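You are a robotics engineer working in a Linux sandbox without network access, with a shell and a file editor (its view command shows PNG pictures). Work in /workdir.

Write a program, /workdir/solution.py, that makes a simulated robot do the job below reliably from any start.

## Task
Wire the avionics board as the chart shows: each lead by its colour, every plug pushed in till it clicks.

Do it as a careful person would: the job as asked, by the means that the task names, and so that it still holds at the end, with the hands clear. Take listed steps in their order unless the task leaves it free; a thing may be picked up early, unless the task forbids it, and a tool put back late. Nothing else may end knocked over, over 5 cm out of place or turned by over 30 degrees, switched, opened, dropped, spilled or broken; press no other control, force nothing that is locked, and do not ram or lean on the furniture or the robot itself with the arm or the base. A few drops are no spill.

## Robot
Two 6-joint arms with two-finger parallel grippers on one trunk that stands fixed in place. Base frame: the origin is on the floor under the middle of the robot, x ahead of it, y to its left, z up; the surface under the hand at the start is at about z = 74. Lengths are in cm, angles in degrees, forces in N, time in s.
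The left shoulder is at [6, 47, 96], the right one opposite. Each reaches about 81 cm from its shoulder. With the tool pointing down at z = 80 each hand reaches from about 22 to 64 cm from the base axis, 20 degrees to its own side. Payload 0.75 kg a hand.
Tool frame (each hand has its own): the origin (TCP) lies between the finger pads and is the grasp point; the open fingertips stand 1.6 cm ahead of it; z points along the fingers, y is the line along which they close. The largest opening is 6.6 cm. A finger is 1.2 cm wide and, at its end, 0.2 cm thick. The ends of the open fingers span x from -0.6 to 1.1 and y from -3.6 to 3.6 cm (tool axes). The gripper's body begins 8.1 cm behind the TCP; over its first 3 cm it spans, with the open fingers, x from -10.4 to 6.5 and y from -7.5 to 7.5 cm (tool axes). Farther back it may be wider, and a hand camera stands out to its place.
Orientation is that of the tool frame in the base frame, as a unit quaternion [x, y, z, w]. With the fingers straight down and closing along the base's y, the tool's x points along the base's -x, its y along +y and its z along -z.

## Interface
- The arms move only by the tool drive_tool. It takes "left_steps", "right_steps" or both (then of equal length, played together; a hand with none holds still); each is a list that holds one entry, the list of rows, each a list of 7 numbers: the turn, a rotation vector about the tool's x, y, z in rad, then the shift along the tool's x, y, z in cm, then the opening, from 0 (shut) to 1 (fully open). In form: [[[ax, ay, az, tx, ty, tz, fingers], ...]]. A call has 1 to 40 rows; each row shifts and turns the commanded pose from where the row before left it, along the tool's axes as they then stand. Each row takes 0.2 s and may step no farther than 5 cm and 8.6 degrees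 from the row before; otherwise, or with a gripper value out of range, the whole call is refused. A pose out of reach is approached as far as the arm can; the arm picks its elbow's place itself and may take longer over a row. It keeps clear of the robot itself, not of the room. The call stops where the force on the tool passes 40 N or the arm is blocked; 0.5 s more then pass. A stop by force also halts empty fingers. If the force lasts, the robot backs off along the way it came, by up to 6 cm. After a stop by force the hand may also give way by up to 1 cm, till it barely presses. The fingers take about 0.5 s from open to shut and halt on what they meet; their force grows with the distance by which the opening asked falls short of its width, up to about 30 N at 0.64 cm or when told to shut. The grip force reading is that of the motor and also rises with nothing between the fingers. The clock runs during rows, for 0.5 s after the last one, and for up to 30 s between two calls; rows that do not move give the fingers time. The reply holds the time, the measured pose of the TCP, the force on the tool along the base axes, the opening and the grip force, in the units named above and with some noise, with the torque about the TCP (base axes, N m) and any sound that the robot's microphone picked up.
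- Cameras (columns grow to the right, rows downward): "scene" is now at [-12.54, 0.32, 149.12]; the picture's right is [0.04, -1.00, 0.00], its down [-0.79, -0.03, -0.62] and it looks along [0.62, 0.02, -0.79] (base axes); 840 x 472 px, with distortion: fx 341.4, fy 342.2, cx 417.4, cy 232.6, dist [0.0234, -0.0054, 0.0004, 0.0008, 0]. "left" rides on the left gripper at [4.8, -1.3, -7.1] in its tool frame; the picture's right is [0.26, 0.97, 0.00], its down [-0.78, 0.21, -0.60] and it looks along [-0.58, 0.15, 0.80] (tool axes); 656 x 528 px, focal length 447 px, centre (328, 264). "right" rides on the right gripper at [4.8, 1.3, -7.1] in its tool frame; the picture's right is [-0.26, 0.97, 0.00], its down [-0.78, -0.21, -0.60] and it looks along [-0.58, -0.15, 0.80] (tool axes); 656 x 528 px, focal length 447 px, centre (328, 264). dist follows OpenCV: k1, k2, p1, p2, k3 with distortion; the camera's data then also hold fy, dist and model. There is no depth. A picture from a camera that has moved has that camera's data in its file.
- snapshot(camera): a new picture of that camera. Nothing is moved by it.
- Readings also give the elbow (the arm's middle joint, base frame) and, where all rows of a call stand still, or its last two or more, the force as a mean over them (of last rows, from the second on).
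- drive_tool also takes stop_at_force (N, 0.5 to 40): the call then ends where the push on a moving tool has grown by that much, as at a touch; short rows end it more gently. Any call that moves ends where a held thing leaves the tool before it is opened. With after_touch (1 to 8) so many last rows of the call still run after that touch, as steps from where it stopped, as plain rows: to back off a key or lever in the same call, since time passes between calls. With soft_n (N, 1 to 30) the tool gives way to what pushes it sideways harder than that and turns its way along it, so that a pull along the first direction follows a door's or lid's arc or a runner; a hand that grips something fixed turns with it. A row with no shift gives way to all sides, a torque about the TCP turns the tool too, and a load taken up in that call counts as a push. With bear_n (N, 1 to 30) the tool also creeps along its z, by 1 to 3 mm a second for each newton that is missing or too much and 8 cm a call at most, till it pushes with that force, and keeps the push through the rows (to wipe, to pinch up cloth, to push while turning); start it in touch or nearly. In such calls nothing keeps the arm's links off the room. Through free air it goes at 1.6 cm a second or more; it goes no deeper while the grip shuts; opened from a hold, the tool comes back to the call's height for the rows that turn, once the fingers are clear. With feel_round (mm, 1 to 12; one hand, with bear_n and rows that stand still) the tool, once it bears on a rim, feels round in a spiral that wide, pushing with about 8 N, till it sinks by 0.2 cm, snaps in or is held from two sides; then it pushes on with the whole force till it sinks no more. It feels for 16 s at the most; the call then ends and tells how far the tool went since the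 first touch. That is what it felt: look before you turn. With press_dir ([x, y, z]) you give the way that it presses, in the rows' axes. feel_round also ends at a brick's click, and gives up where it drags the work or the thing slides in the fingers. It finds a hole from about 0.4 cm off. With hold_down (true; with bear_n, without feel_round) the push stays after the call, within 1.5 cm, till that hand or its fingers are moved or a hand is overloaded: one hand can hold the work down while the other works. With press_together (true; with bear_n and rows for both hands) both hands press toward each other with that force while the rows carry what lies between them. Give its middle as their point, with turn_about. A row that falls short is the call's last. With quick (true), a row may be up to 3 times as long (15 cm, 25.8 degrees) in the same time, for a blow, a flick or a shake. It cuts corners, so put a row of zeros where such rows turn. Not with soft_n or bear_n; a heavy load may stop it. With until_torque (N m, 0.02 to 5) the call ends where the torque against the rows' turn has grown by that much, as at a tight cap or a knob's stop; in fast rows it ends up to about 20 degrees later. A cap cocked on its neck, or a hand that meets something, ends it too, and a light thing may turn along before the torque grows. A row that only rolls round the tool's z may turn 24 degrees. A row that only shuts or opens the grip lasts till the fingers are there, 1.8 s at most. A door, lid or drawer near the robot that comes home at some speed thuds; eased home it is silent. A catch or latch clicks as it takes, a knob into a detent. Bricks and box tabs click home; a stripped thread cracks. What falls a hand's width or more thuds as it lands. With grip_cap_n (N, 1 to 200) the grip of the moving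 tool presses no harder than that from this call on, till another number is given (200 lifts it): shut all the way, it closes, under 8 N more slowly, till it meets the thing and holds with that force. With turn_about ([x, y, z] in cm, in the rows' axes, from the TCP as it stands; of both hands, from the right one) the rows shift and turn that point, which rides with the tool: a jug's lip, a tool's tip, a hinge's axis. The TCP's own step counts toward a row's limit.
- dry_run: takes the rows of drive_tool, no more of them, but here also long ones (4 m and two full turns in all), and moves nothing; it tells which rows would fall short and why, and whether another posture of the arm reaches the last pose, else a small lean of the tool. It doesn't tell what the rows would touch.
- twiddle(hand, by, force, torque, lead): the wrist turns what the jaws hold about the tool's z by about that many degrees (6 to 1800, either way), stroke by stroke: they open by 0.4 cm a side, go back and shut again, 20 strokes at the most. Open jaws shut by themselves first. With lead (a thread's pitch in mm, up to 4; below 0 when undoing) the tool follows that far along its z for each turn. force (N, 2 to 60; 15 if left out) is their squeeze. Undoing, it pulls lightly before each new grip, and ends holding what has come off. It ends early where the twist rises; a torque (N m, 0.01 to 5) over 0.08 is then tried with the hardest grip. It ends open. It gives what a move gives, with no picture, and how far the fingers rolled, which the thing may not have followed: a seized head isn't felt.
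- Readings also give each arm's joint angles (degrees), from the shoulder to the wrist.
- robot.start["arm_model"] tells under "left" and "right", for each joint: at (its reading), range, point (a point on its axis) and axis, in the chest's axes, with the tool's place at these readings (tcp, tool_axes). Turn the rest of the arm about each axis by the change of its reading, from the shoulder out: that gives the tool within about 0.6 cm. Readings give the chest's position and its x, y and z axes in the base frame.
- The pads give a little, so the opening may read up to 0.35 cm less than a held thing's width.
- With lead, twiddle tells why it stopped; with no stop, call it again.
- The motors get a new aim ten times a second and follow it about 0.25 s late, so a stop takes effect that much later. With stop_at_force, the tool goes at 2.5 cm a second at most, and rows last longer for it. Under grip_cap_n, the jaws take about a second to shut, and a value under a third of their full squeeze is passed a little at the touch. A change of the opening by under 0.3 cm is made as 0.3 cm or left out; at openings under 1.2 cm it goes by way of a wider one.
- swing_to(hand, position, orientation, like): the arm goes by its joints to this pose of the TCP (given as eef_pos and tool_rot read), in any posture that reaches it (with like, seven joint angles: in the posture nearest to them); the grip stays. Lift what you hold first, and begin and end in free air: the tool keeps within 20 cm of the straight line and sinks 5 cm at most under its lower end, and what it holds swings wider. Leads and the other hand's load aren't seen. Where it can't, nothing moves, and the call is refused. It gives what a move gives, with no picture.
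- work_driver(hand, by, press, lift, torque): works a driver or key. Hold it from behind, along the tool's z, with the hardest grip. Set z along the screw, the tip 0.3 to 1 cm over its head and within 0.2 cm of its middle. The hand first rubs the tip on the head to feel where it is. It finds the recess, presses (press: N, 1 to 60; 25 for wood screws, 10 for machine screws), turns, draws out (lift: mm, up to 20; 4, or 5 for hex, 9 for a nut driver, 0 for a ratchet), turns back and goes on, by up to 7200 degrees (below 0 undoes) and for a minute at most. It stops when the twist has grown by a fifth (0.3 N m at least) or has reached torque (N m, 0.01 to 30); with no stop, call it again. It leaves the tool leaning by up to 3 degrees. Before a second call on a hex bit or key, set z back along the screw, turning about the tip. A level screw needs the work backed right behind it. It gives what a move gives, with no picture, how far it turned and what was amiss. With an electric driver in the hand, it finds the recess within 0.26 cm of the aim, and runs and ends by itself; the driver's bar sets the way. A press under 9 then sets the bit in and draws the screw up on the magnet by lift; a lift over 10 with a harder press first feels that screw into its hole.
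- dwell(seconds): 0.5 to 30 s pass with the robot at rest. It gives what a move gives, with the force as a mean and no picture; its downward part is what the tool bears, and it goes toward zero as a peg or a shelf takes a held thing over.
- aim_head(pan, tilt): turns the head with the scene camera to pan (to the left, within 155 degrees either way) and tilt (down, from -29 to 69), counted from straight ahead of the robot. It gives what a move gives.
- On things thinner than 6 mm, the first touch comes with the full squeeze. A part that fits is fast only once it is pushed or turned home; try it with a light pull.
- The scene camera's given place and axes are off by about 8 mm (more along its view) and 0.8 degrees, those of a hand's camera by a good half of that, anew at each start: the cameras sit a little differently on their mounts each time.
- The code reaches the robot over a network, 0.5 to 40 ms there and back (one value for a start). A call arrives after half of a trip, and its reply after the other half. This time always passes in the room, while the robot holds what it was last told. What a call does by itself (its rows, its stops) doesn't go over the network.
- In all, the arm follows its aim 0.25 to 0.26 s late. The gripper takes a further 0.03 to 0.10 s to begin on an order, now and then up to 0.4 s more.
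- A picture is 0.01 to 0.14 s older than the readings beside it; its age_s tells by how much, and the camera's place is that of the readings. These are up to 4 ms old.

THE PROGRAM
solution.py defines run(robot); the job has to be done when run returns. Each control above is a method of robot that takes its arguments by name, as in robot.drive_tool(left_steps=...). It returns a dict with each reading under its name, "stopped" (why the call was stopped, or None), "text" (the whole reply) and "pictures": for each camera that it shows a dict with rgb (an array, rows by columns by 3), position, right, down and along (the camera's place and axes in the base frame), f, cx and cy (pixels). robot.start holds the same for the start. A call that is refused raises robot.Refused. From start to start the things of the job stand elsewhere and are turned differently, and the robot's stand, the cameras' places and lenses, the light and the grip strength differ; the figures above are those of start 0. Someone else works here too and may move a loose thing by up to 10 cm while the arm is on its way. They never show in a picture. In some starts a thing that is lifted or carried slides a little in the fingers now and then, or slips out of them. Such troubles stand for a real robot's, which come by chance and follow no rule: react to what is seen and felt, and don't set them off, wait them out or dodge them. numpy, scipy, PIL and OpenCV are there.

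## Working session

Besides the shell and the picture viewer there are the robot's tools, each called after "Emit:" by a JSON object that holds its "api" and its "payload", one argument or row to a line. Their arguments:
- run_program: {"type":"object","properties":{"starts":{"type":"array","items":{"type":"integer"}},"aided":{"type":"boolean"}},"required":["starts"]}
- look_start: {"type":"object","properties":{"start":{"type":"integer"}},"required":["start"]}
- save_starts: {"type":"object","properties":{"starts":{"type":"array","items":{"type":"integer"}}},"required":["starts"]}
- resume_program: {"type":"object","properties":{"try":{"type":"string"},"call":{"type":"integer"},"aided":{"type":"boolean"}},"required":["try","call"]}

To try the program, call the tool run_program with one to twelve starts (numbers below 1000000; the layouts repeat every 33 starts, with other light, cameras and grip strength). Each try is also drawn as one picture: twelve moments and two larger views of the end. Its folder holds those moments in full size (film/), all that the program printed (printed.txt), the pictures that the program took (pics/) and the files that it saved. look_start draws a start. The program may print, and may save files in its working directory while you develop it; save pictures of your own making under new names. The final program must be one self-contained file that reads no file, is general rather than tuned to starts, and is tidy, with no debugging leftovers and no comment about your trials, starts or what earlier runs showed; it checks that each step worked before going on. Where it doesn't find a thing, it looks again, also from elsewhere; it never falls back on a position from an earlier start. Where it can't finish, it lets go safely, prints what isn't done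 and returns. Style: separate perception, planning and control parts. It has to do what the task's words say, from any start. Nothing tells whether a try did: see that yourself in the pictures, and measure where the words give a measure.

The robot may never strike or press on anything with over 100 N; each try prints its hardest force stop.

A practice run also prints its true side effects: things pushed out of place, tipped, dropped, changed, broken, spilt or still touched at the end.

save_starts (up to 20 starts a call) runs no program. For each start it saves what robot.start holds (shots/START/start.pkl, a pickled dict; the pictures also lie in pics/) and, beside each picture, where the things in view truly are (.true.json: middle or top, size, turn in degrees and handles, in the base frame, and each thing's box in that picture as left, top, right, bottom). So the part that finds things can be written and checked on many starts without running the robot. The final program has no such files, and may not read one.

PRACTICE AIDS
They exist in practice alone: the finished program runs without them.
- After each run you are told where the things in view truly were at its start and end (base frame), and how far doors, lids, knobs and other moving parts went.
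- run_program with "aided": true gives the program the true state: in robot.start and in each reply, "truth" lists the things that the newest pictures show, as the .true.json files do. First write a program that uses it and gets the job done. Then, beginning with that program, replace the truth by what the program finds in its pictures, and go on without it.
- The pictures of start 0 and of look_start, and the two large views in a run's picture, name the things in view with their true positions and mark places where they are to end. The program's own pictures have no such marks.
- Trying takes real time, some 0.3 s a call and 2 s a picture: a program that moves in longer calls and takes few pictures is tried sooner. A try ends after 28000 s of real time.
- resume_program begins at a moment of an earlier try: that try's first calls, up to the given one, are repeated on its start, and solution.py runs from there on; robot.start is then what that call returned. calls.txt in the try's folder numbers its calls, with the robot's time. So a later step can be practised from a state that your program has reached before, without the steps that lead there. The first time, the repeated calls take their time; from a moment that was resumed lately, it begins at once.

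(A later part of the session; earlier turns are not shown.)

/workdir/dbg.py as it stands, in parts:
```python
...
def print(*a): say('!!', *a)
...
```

```bash
cd /workdir && sed -n 380,720p src/h_skills.py
```

```text
    def pass_loose_plug(self, holder, wanted):
        """Lets the loose plug hang from one hand, and takes it with the other by one of the costed holds.

        A cord turns in the fingers, so the first meeting under such a hold is laid out for the plug facing any way.
        """
        taker, hold = OTHER[holder], self.holds[holder]
        for sought in ([(0, new) for new in self.new_holds()] if hold.by_cord else wanted, wanted, wanted):
            high, low = self.meeting(holder, sought)
            if self.hands.tool(holder)[2, 3] < high[2, 3] - 8:
                self.hoist(holder, high)
            self.travel({holder: high}, speed=20, smooth=True)
            foreseen = self.loose_plug(self.hands.tool(holder), hold)
            doubt = spread(0.9, (8, 8, 50)) if self.anchors() else spread((1.3, 1.3, 0.8), (5, 5, 30))
            seen = self.spot_hanging(taker, Sighting(foreseen, doubt), low)
            if not self.lead.plug.round:
                hold.twist += roll_between(foreseen, seen.pose)
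            stances = [(cost, new, self.grasp_for(taker, seen, new, low, (0, -20, 20))) for cost, new in wanted]
            best = cheapest((cost + stance.cost, new, stance.tool) for cost, new, stance in stances if stance)
            if best and best[0] < min(map(first, wanted)) + 20:
                return self.take_hanging(taker, seen, *best[1:])
            self.rest(taker)
        raise Setback("the plug hangs out of reach")

    def grasp_for(self, side, seen, wanted, tool, turns=(0,)):
        """The best stance for taking a hanging plug from about this tool pose. The fingers right a plug that is a little askew."""
        azimuths, options = azimuth_of(tool[:3, 2]) + np.array(turns), []
        straight = upright(seen.middle + UP * MIDDLE[2], azimuth_of(seen.pose[:3, 1]) - 90)
        awaited = shifted(tool @ wanted.grip, seen.middle - carry(tool @ wanted.grip, MIDDLE))
        roll_weight = 0 if self.lead.plug.round or wanted.by_cord else 1.5 if wanted.across else 3
        for plug in (seen.pose, blend(seen.pose, straight, 0.5), awaited):
            askew = angle_between(plug[:3, 2], seen.pose[:3, 2]) + roll_weight * abs(roll_between(plug, seen.pose))
            if askew < 38:
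                options += [replace(stance, cost=stance.cost + 0.3 * askew + 0.03 * angle_between(stance.tool[:3, 2], tool[:3, 2]))
                            for stance in self.hanging_grasps(side, plug, wanted, [self.stance_now(OTHER[side])], azimuths)]
        return best_stance(options)

    def vantage(self, side, middle, azimuth):
        """A tool pose from which a hanging plug shows from above, and against the mat if may be; or None."""
        board, holder, options = self.calibration.board(), self.stance_now(OTHER[side]), []
        for turn, (tilt, distance) in product(range(-60, 61, 20), ((25, 23), (35, 22), (15, 27))):
            tool = self.viewing(side, middle, tool_axes(azimuth + turn, tilt), distance, 14)
            sight = middle - (tool @ self.calibration.mount(side))[:3, 3]
            ground = [middle + sight * (board[2, 3] - depth - middle[2]) / sight[2] for depth in (-2, 0, 2, 4)]
            bright = sum(floor_depth(board, place) == 0 or not 22 < place[0] < board[0, 3] + 16 for place in ground)
            options.append((self.planner.stance(side, tool, FULL_GAP, [holder]).cost + 2 * bright + 0.04 * abs(turn), tool))
        return (cheapest(options) or (0, None))[1]

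    def spot_hanging(self, side, expected, tool):
        """Finds the free end, from the side and from above; a flat plug's turn shows best from above."""
        views = [self.stand_off(tool, 10), self.vantage(side, expected.middle, azimuth_of(tool[:3, 2]))]
        kinked = spread(1.6 if self.anchors() else 3, (33, 33, 30))
        for view in views if self.lead.plug.round else views[::-1]:
            if view is not None:
                self.arms[side].opening = 1.0
                self.travel({side: view})
                seen = self.watch_hanging(side, expected, [spread(1.6, (16, 16, 30)), kinked], 0.8, 0.66)
                if seen:
                    return seen
        raise Setback("the hanging plug is not to be seen")

    def watch_hanging(self, side, expected, widenings, tolerance, least):
        """A sighting of a hanging plug that agrees with the one before, so that it has stopped swinging; or None."""
        last, misses = expected if expected.mark else None, 0
        for pause in (0.5, 1.3, 0.8, 2.2, 1.7, 3.1, 2.5, 3.5):
            self.check_holds()
            seen = find_plug(self.hands.look(side), self.lead, expected, widenings[:1 + misses], least)
            if seen and last and np.linalg.norm(seen.middle - last.middle) < tolerance:
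                return seen
            last, misses = seen or last, misses + (seen is None)
            if misses == 2:
                return None
            self.hands.wait(pause)
        raise Setback("the hanging plug doesn't come to rest")

    def take_hanging(self, side, seen, wanted, tool):
        """Closes in on a hanging plug, or on its cord, from near this tool pose, and takes it."""
        sink = UP * (CORD_GRIP[2] - PLUG_GRIP[2]) * wanted.by_cord
        self.arms[side].opening = 4 / FULL_GAP
        self.travel({side: shifted(self.stand_off(tool, 9), sink)})
        for distance, tolerance in ((4.5, 0.7), (0, 0.45))[:1 if wanted.by_cord else 2]:
            self.hands.move(side, shifted(self.stand_off(tool, distance), sink), speed=12)
            expected = Sighting(seen.pose, 4 * seen.covariance + spread(0.3, (2, 2, 6)), seen.mark)
            seen = self.watch_hanging(side, expected, [spread(0.9, (12, 12, 25))], tolerance, 0.6) or expected
            stance = self.grasp_for(side, seen, wanted, tool)
            if not seen.mark or stance is None or angle_between(stance.tool[:3, 2], tool[:3, 2]) > 50:
                raise Setback("the hanging plug is not where it can be taken")
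            tool = stance.tool
        self.hands.settle(side, tool, PINCH, 0.2, 3)
        self.close_on(side, Hold(inverse(self.hands.tool(side)) @ tool @ wanted.grip, wanted.by_cord))
        if not wanted.by_cord:
            self.measure_hold(side, self.hands.look(side))

    def release_end(self, side):
        """With the lead in both hands, brings one hand under the other and lets its end hang."""
        keeper, hold = OTHER[side], self.holds[side]
        high, low = self.meeting(keeper, [(0, Hold(grip_pose(CORD_GRIP, SLANT), by_cord=True))])
        end = carry(self.loose_plug(high, self.holds[keeper]), CORD_END)
        low = shifted(low, end - carry(low, hold.cord_end()))
        if self.hands.tool(side)[2, 3] > self.hands.tool(keeper)[2, 3] - 8:
            level = (high[2, 3] - low[2, 3]) / 2
            self.travel({keeper: shifted(high, [0, 7 * OUTWARD[keeper], -level]), side: shifted(low, [0, 7 * OUTWARD[side], level])})
        self.travel({keeper: high, side: low}, speed=12)
        self.let_go(side)

    # ---- plugging in

    def seatings(self, side, socket, grip, seated):
        """Stances with a plug in this grip home in the socket. It costs if other plugs would hide that from the camera."""
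        board, mouth = azimuth_of(self.calibration.board()[:3, 0]), self.calibration.socket(socket)
        if self.lead.plug.round:
            grip = pose(frame_along(grip[:3, 2], [0, 1, 0]), grip[:3, 3])
        gap = Hold(grip).width(self.lead.plug) + 0.5
        for azimuth in range(-100, 101, 10) if self.lead.plug.round else (0, 180):
            stance = self.planner.stance(side, upright(mouth, board + azimuth) @ inverse(grip), gap, seated=seated)
            eye = (stance.tool @ self.calibration.mount(side))[:3, 3] + 2 * UP
            sight = np.column_stack([np.linspace(mouth, eye, 16), np.zeros(16)])
            yield replace(stance, cost=stance.cost + 6 * ramp(gap_between(sight, self.planner.plug_balls(seated)), 0.8, 0))

    def waiting_places(self, side, holds, working):
        """Costed poses in which a hand keeps its end near while the other works in the given stance."""
        hold, now = holds[side], self.hands.tool(side)[:3, 3]
        others = [working] + [self.planner.stance(working.side, shifted(working.tool, up * UP - back * working.tool[:3, 2]), 2)
                              for up, back in ((7, 0), (1.5, 3.5), (4.5, 8))]
        anchor = carry(working.tool, holds[working.side].cord_end())
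        rings = ((12, 8), (9, 11)) if hold.by_cord else ((14, 6), (12, 10))
        for bearing, (radius, height), azimuth in product(range(30, 211, 30), rings, range(-10, 111, 30)):
            place = anchor + radius * heading(bearing * OUTWARD[side]) + height * UP
            stance = self.planner.stance(side, hold.upright_tool(place, -azimuth * OUTWARD[side]), 1.2, others)
            yield stance.cost + 0.05 * np.linalg.norm(place - now), stance.tool

    def go_to_work(self, working, hold, tool):
        """Brings a hand to a pose near its working stance, and the other to rest or, with its end, to a place to wait."""
        side, other = working.side, OTHER[working.side]
        if other not in self.holds:
            return self.travel({side: tool, other: self.rest_pose(other)}, speed=15)
        places = sorted(self.waiting_places(other, {**self.holds, side: hold}, working), key=first)
        if places[0][0] == np.inf:
            raise Setback("no room for the other hand")
        self.travel({side: tool, other: places[0][1]}, speed=15)

    def plug_in(self, side, socket):
        working = best_stance(self.seatings(side, socket, self.holds[side].grip, self.planner.seated))
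        if working is None:
            raise Setback(f"the {side} hand can't get at {socket}")
        self.go_to_work(working, self.holds[side], shifted(working.tool, 7 * UP))
        self.push_home(side, socket, azimuth_of((working.tool @ self.holds[side].grip)[:3, 1]) - 90)
        self.let_go(side)
        self.rest(side)

    def tip_offset(self, side, socket):
        """Where the held plug's tip is, seen from the socket's mouth."""
        return carry(self.hands.tool(side) @ self.holds[side].grip, self.lead.plug.tip) - self.calibration.socket(socket)

    def tool_for_tip(self, side, socket, azimuth, offset):
        """The tool's pose with the held plug upright and its tip at an offset from the socket's mouth."""
        shoulder = self.calibration.socket(socket) + offset + self.lead.plug.tip
        return upright(shoulder, azimuth) @ inverse(self.holds[side].grip)

    def sight_socket(self, side, socket, picture):
        """Corrects the arm's calibration by a socket's mouth. Tells whether the picture showed it."""
        mouth = find_mouth(picture, self.lead.plug, self.calibration.board() @ pose(None, [*SOCKETS[socket], 0]))
        return mouth is not None and self.calibration.observe(side, self.arms[side].q, picture, [socket], mouth[None], 1) > 0

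    def take_aim(self, side, socket, azimuth):
        """Brings the plug just over the socket, and sees where both truly are. Tells whether the socket showed."""
        plug, plug_shown, socket_shown = self.lead.plug, False, False
        crosswise = heading(azimuth_of(self.hands.tool(side)[:3, 2]) + 90)
        for height, aside in ((0.9, 0), (1.6, 1.0), (1.6, -1.0), (5, 0), (9, 0)):
            if plug_shown and (socket_shown or height > 2):
                break
            self.hands.move(side, self.tool_for_tip(side, socket, azimuth, height * UP + aside * crosswise), speed=10)
            picture = self.hands.look(side)
            plug_shown = plug_shown or self.measure_hold(side, picture, 0.75 if height < 2 else 0.55)
            socket_shown = socket_shown or (height < 2 and self.sight_socket(side, socket, picture))
        home = self.planner.stance(side, self.tool_for_tip(side, socket, azimuth, 0.3 * UP - plug.tip), plug.width)
        if not plug_shown or home.cost == np.inf or self.holds[side].overhang() > 0:
            self.holds[side].spoilt = True
            raise Setback("the plug has shifted in the fingers")
        if np.linalg.norm(self.tip_offset(side, socket) - 0.9 * UP) > 0.8:
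            self.hands.move(side, self.tool_for_tip(side, socket, azimuth, 0.9 * UP), speed=10)
        return socket_shown

    def push_home(self, side, socket, azimuth):
        """From above the socket: pushes the plug in till it clicks."""
        clicks = self.hands.clicks
        for doubt, brushing in ((1.0, None), (1.4, 0), (1.8, 90)):
            sighted = self.take_aim(side, socket, azimuth)
            search = MouthSearch(azimuth_of(self.hands.tool(side)[:3, 2]), doubt * np.array((0.14, 0.08) if sighted else (0.2, 0.2)))
            if brushing is not None:
                self.brush_over(side, socket, azimuth, azimuth + brushing)
            try:
                if self.feel_for_mouth(side, socket, azimuth, search):
                    self.bear_down(side, socket, azimuth, clicks)
            except Setback as setback:
                if side not in self.holds:
                    raise
                print(f"{self.lead.colour} lead: {setback}")
            self.hands.relax(side)
            if self.hands.clicks > clicks:
                self.planner.seated[socket] = self.lead.plug
                return
            self.draw_out(side, socket)
        raise Setback(f"no click from {socket}")

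    def brush_over(self, side, socket, azimuth, bearing):
        """Draws the pin low along the mouth's edge, which pushes away a cord that lies on the socket."""
        tip = carry(self.holds[side].grip, self.lead.plug.tip)
        tools = [self.tool_for_tip(side, socket, azimuth, along * heading(bearing) + 0.5 * heading(bearing + 90) + height * UP)
                 for along, height in ((-1.2, 1.5), (-1.2, 0.1), (1.3, 0.1), (0.8, 1.5))]
        if all(self.planner.stance(side, tool, self.arms[side].gap).cost < np.inf for tool in tools):
            for tool in tools:
                self.hands.settle(side, tool, tip, 0.15, 2)

    def feel_for_mouth(self, side, socket, azimuth, search):
        """Sets the pin down where the mouth is likeliest to be, again and again. Tells whether it has sunk in."""
        tip, drift = carry(self.holds[side].grip, self.lead.plug.tip), np.zeros(3)
        for _ in range(6):
            aim = search.best() - drift
            self.hands.settle(side, self.tool_for_tip(side, socket, azimuth, aim + 0.3 * UP), tip, 0.12)
            self.hands.press(side, self.tool_for_tip(side, socket, azimuth, aim - 0.1 * UP), tip, -6 * UP)
            landed = self.tip_offset(side, socket)
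            self.hands.press(side, self.tool_for_tip(side, socket, azimuth, landed), tip, -11 * UP)
            pushed = self.tip_offset(side, socket)
            if pushed[2] < np.clip(landed[2] - 0.1, -0.18, -0.05):
                return True
            search.missed(pushed)
            drift += 0.5 * (landed - aim - drift) * [1, 1, 0]
            self.draw_out(side, socket, 0.6)
        return False

    def bear_down(self, side, socket, azimuth, clicks):
        """With the pin in the socket: pushes harder and harder, easing any push from the side, and rocks a plug that jams."""
        plug, sideways = self.lead.plug, np.zeros(3)
        tip, entry = carry(self.holds[side].grip, plug.tip), self.tip_offset(side, socket) * [1, 1, 0]
        steps = [(12, 0, 0), (15, 0, 0), (20, 0, 0), (20, 0, 0), (22, 2, 0), (22, -2, 0), (22, 0, 2.5), (22, 0, -2.5),
                 (26, 3.5, 0), (26, -3.5, 0), (28, 0, 0)]
        for newtons, lean, nod in steps:
            offset = entry + self.tip_offset(side, socket) * UP
            pivot = pose(None, self.calibration.socket(socket) + offset)
            rock = pose(rotation(np.radians(lean) * heading(azimuth) + np.radians(nod) * heading(azimuth + 90)))
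            tool = pivot @ rock @ inverse(pivot) @ self.tool_for_tip(side, socket, azimuth, offset)
            self.hands.press(side, tool, tip, sideways - newtons * UP)
            now, felt = self.tip_offset(side, socket), self.arms[side].wrench[:3] * [1, 1, 0]
            if self.hands.clicks > clicks:
                if now[2] < 0.07 - plug.pin_length or lean or nod:
                    return
            elif np.linalg.norm(now[:2] - entry[:2]) > 0.45 or (newtons >= 20 and now[2] > -0.3):
                raise Setback(f"the plug doesn't go into {socket}")
            elif now[2] < -0.25 - plug.pin_length:
                raise Setback("the plug slides in the fingers")
            sideways = np.clip(sideways + 0.7 * felt * ramp(np.linalg.norm(felt), 4, 8), -12, 12)

    def draw_out(self, side, socket, height=2.0):
        """Pulls the held plug straight up, rocking it if need be, till its tip is at a height over the socket."""
        start, tip = self.hands.tool(side), carry(self.holds[side].grip, self.lead.plug.tip)
        for newtons, lean in ((5, 0), (10, 0), (15, 0), (18, 2), (18, -2), (22, 0), (26, 3), (26, -3), (32, 0)):
            if self.tip_offset(side, socket)[2] < -0.1:
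                rock = pose(rotation(np.radians(lean) * np.cross(self.holds[side].grip[:3, 2], [0, 1, 0])))
                tool = shifted(start, (self.hands.tool(side) - start)[:3, 3] * UP) @ pose(None, tip) @ rock @ pose(None, -tip)
                self.hands.press(side, tool, tip, newtons * UP)
        self.hands.relax(side)
        self.check_holds()
        if self.tip_offset(side, socket)[2] < -0.25:
            raise Setback(f"the plug is stuck in {socket}")
        self.hands.move(side, shifted(self.hands.tool(side), max(0.2, height - self.tip_offset(side, socket)[2]) * UP), speed=8)

    def unplug(self, socket, hold, working):
        """Takes a seated plug in the given stance and pulls it out."""
        side, plug = working.side, self.lead.plug
        self.arms[side].opening = (hold.width(plug) + 1) / FULL_GAP
        self.go_to_work(working, hold, self.drawn_back(working.tool, 1.3))
        self.hands.move(side, self.drawn_back(working.tool, 0.6), speed=10)
        seen = find_plug(self.hands.look(side), self.lead, Sighting(working.tool @ hold.grip, spread(0.2, 1.5)))
        if seen is None:
            raise Setback(f"the plug in {socket} is not to be seen")
        tool = shifted(working.tool, seen.middle - carry(working.tool @ hold.grip, MIDDLE))
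        self.hands.settle(side, tool, PINCH, 0.12)
        self.close_on(side, Hold(inverse(self.hands.tool(side)) @ tool @ hold.grip))
        try:
            self.draw_out(side, socket)
        except Setback:
            if side in self.holds:
                self.hands.relax(side)
                self.let_go(side)
            raise
        del self.planner.seated[socket]
        self.hands.move(side, shifted(self.hands.tool(side), 4 * UP), speed=10)
        self.measure_hold(side, self.hands.look(side))

    # ---- looking the work over, and giving up

    def open_holes(self, side):
        """The sockets that show empty from above though a plug has clicked in them."""
        board = self.calibration.board()[:3, 3]
        stance = best_stance(
            self.planner.stance(side, self.viewing(side, board + [0, 5 * OUTWARD[side], 0], tool_axes(-turn * OUTWARD[side], tilt), 30, 12), FULL_GAP)
            for turn in (0, 20, 40) for tilt in (-10, 5))
        if stance is None:
            return []
        self.arms[side].opening = 1.0
        self.travel({side: stance.tool})
        picture, empty = self.hands.look(side), []
        self.rest(side)
        spots = picture.on_level(dark_spots(picture), board[2])
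        for lead, name in ((lead, name) for lead in CHART for name in lead.sockets if name in self.planner.seated):
            mouth = self.calibration.socket(name)
            if (np.linalg.norm(spots - mouth, axis=1) < 0.5).any() and shows_bare(picture, self.calibration.board(), name):
                if find_plug(picture, lead, Sighting(upright(mouth, 0), spread(0.3, 2))) is None:
                    empty.append(name)
        return empty

    def laying_ways(self, side):
        """Costed ways to put a held end down: the tool's poses, from above to the last."""
        hold, board, anchors = self.holds[side], self.calibration.board(), self.anchors()
        if anchors:
            places = [(anchors[0] + 11 * heading(bearing), bearing) for bearing in range(0, 360, 30)]
        else:
            places = [(np.array([x, board[1, 3] + aside * OUTWARD[side], 0]), 180) for x in (30, 35) for aside in (27, 33, 39)]
        for (place, bearing), turn, height in product(places, range(-150, 181, 30), (0.8, 2, 5)):
            floor_z = board[2, 3] - floor_depth(board, place)
            last = self.level_tool(lying_pose((*place[:2], floor_z + height), heading(bearing + turn), hold.across), hold.grip, floor_z)
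            raised = pose(tool_axes(azimuth_of(last[:3, 1]) - 90, 10), last[:3, 3] + [17, 0, 20])
            way = [shifted(last, 5 * UP), last] if anchors else [shifted(raised, 9 * UP), raised, last]
            cost = self.planner.stance(side, last, 3).cost + 3 * last[2, 3] + abs(turn) / 15
            if cost < np.inf:
                yield cost + self.planner.stance(side, way[0], 3).cost / 2, way

    def lay_down(self):
        """Lays the lead out on the mat, away from its edge; or, with one end seated, lowers the other. Then lets go."""
        if len(self.holds) == 2:
            self.release_end(min(SIDES, key=lambda side: self.hands.tool(side)[2, 3]))
        for side in list(self.holds):
            self.rest(OTHER[side])
            best = cheapest(self.laying_ways(side))
            if best:
                self.travel({side: best[1][0]}, speed=15, smooth=True)
                for tool in best[1][1:]:
                    self.hands.move(side, tool, speed=8)
            self.let_go(side)
```

```bash
cd /workdir && python - <<'E'
import cv2,glob,numpy as np,os,json
def lst(s):
    return sorted(glob.glob(f'runs/036_start{s}/pics/*.png'),key=lambda f:int(os.path.basename(f).split('_')[0]))
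for s in (8096,10122):
    fs=[f for f in lst(s) if 'scene' not in f]
    print(s,len(fs))
    sel=fs[:64]
    ims=[]
    for f in sel[12:60]:
        im=np.ascontiguousarray(cv2.resize(cv2.imread(f)[::-1,::-1],None,fx=.3,fy=.3,interpolation=cv2.INTER_AREA))
        cv2.putText(im,os.path.basename(f)[:-4],(2,14),0,.5,(0,255,255),1); ims.append(im)
    cv2.imwrite(f'v/s{s}.png',np.vstack([np.hstack(ims[i:i+8]) for i in range(0,48,8)]))
E
```

```text
8096 133
10122 154
```

View /workdir/v/s8096.png

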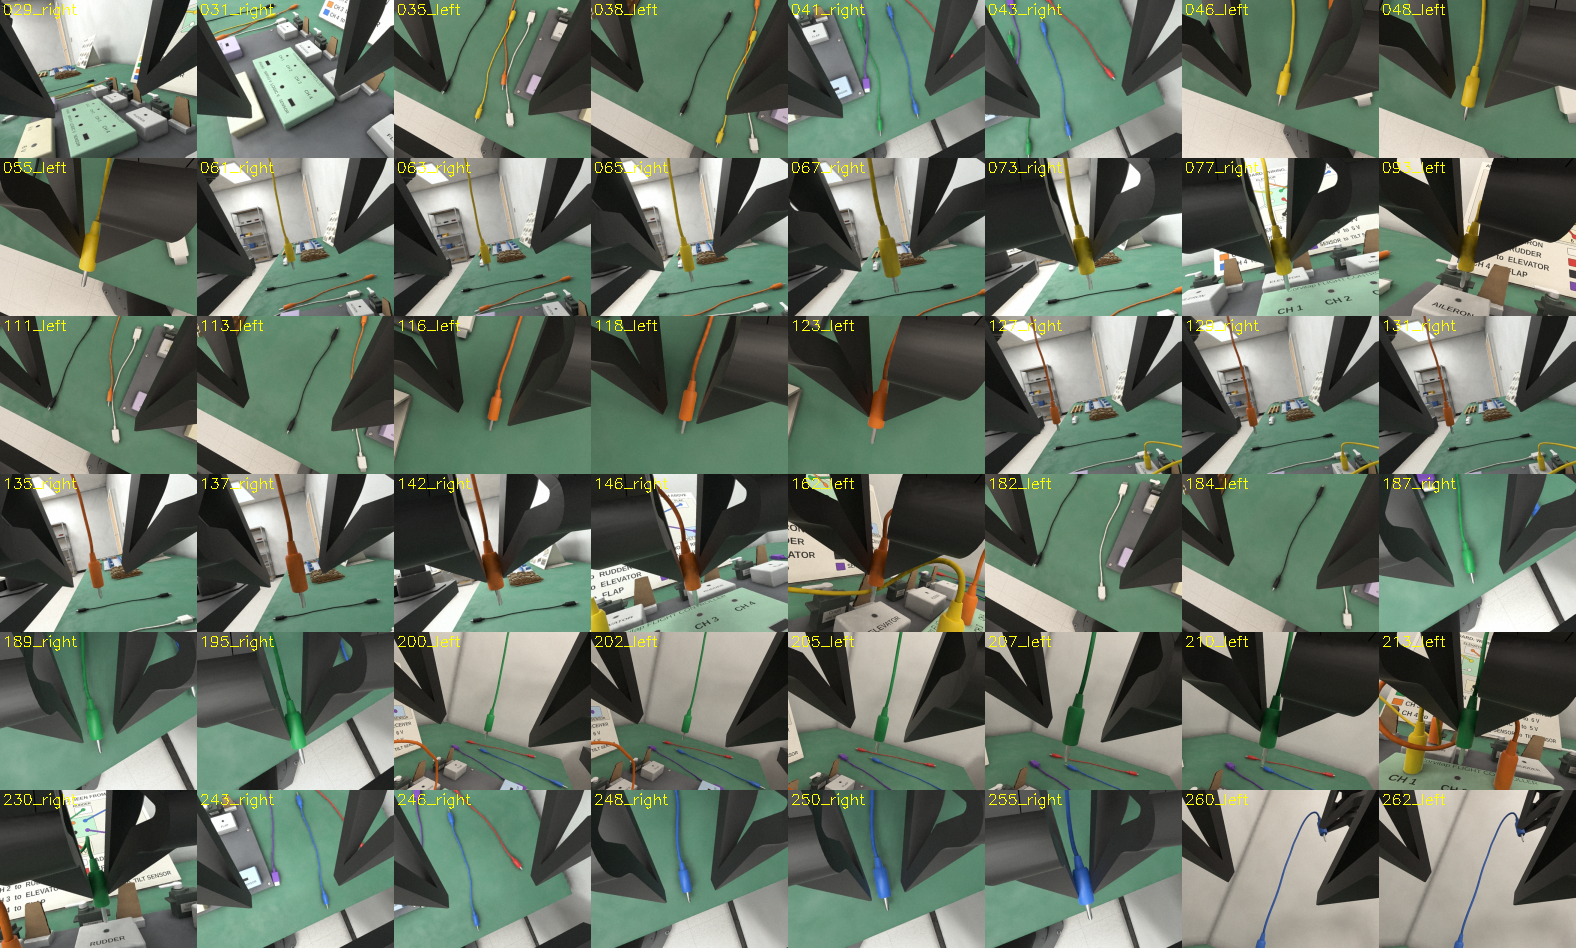

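View /workdir/v/s10122.png

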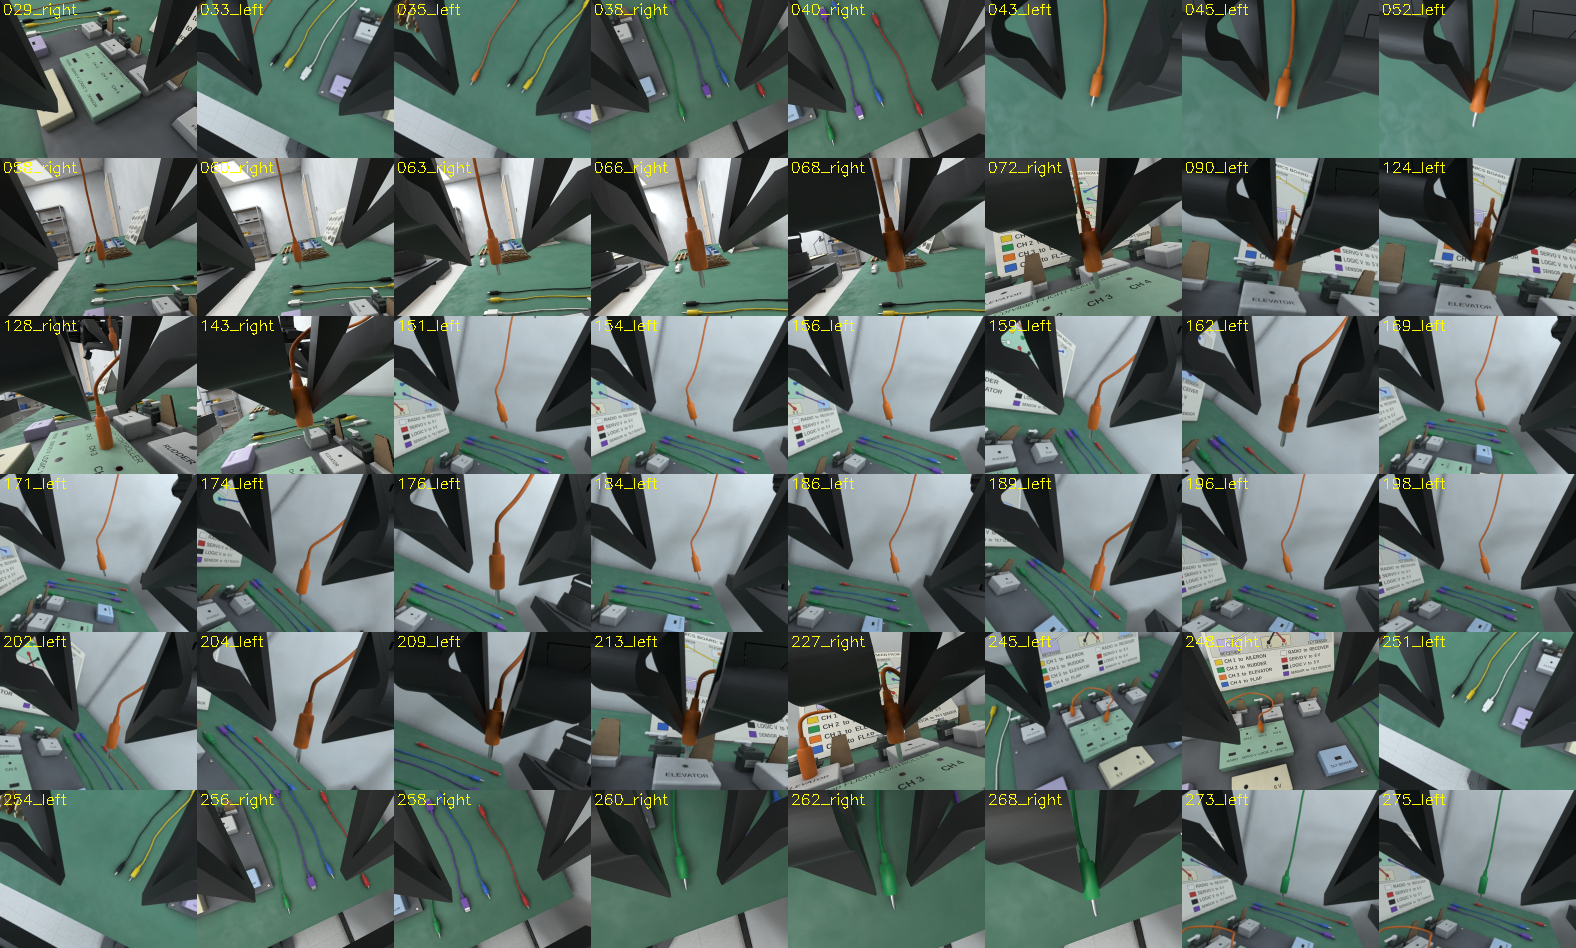

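```bash
cd /workdir && python - <<'E'
import cv2,glob,numpy as np,os,json
def lst(s):
    return sorted(glob.glob(f'runs/036_start{s}/pics/*.png'),key=lambda f:int(os.path.basename(f).split('_')[0]))
fs=[f for f in lst(10122) if 'scene' not in f]
ims=[]
for f in fs[60:108]:
    im=np.ascontiguousarray(cv2.resize(cv2.imread(f)[::-1,::-1],None,fx=.3,fy=.3,interpolation=cv2.INTER_AREA))
    cv2.putText(im,os.path.basename(f)[:-4],(2,14),0,.5,(0,255,255),1); ims.append(im)
cv2.imwrite(f'v/a.png',np.vstack([np.hstack(ims[i:i+8]) for i in range(0,48,8)]))
ims=[cv2.imread(f'runs/036_start8096/pics/{n}.png')[::-1,::-1] for n in ('162_left','213_left','613_left')]
cv2.imwrite('v/b.png',np.hstack(ims))
E
```

```text
(no output)
```

View /workdir/v/a.png

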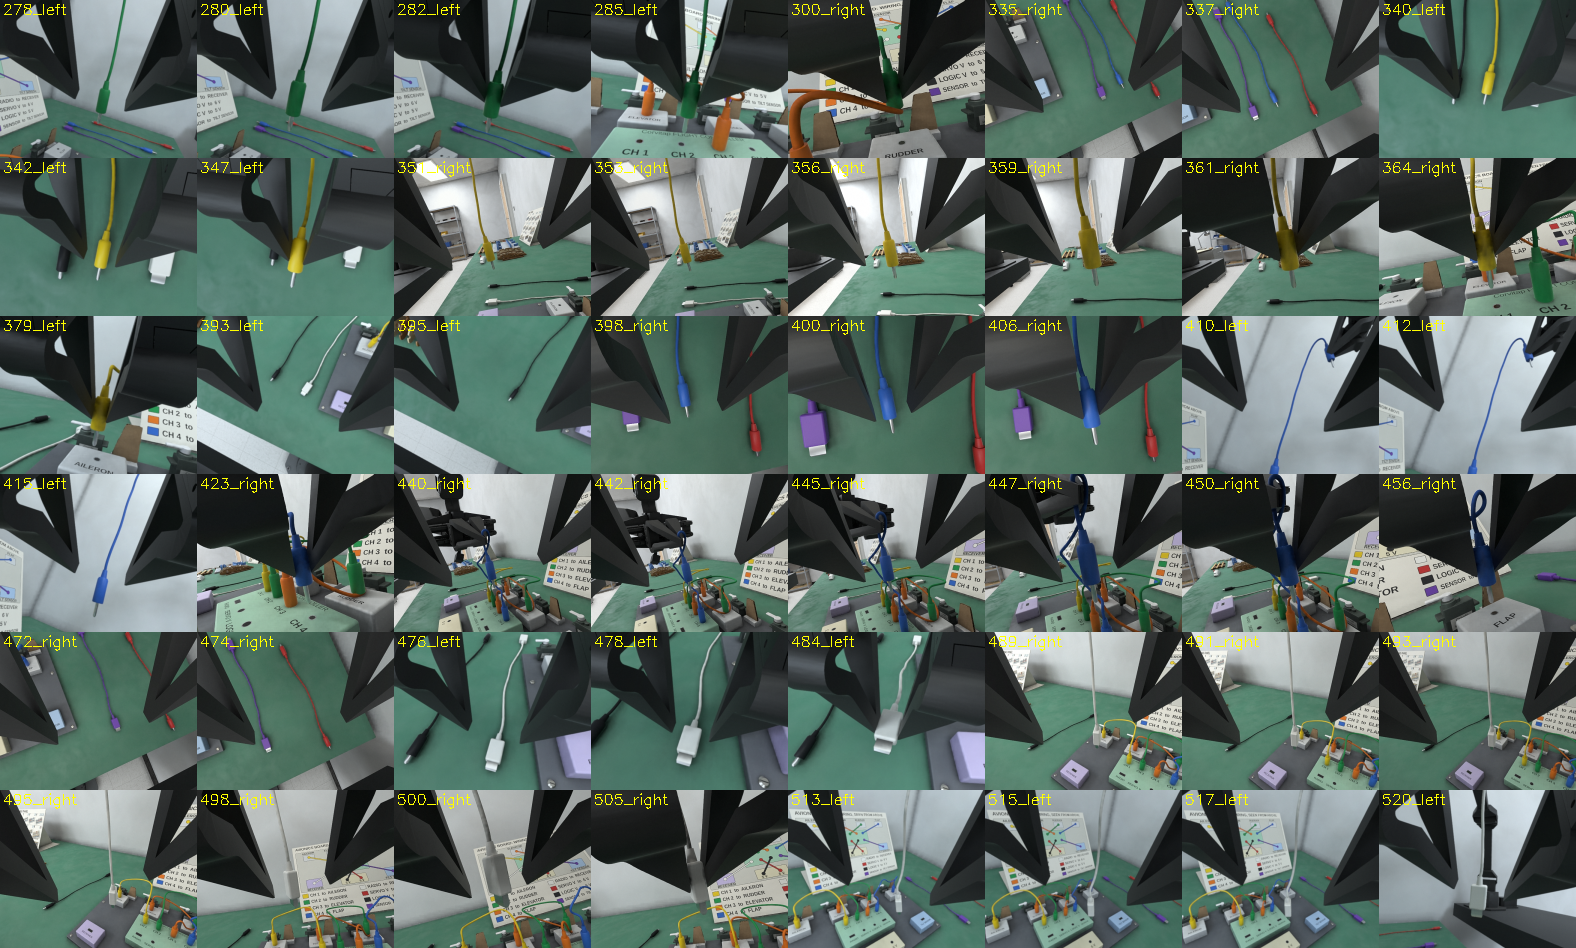

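View /workdir/v/b.png

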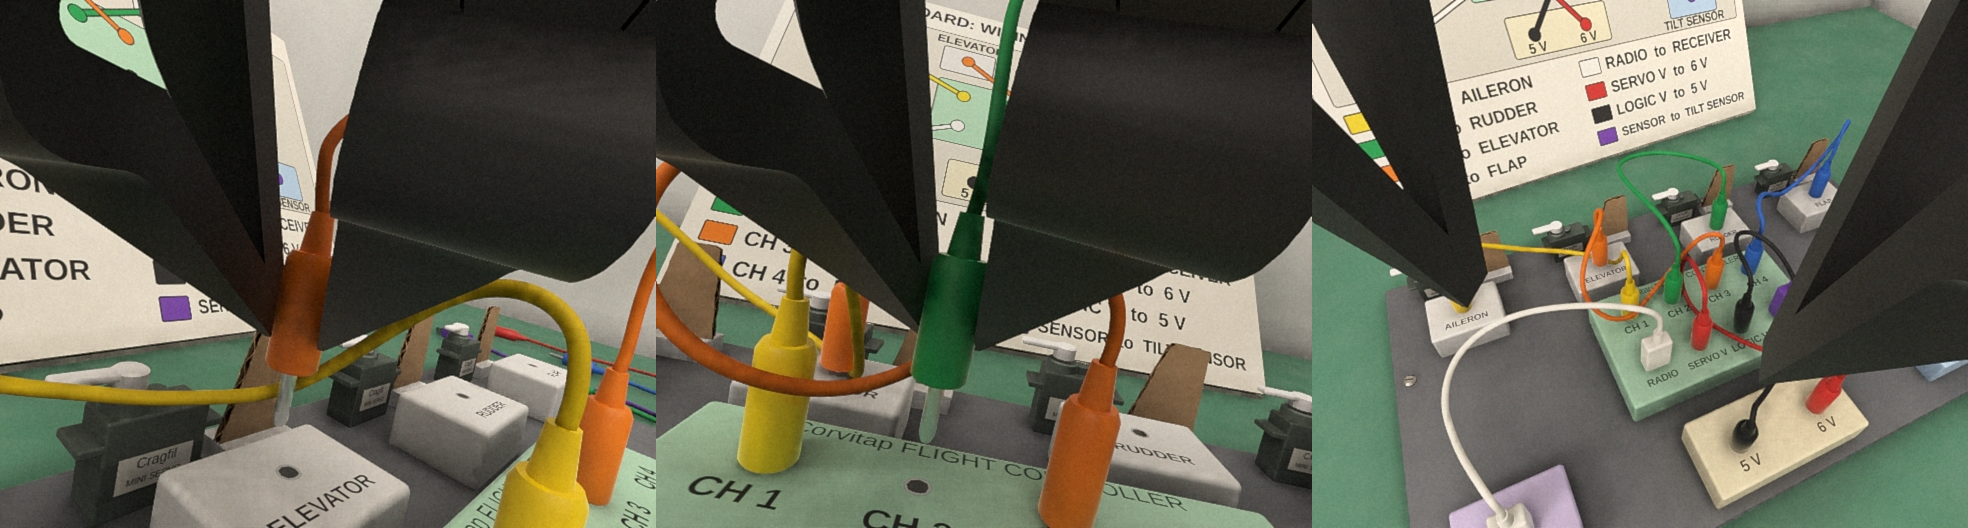

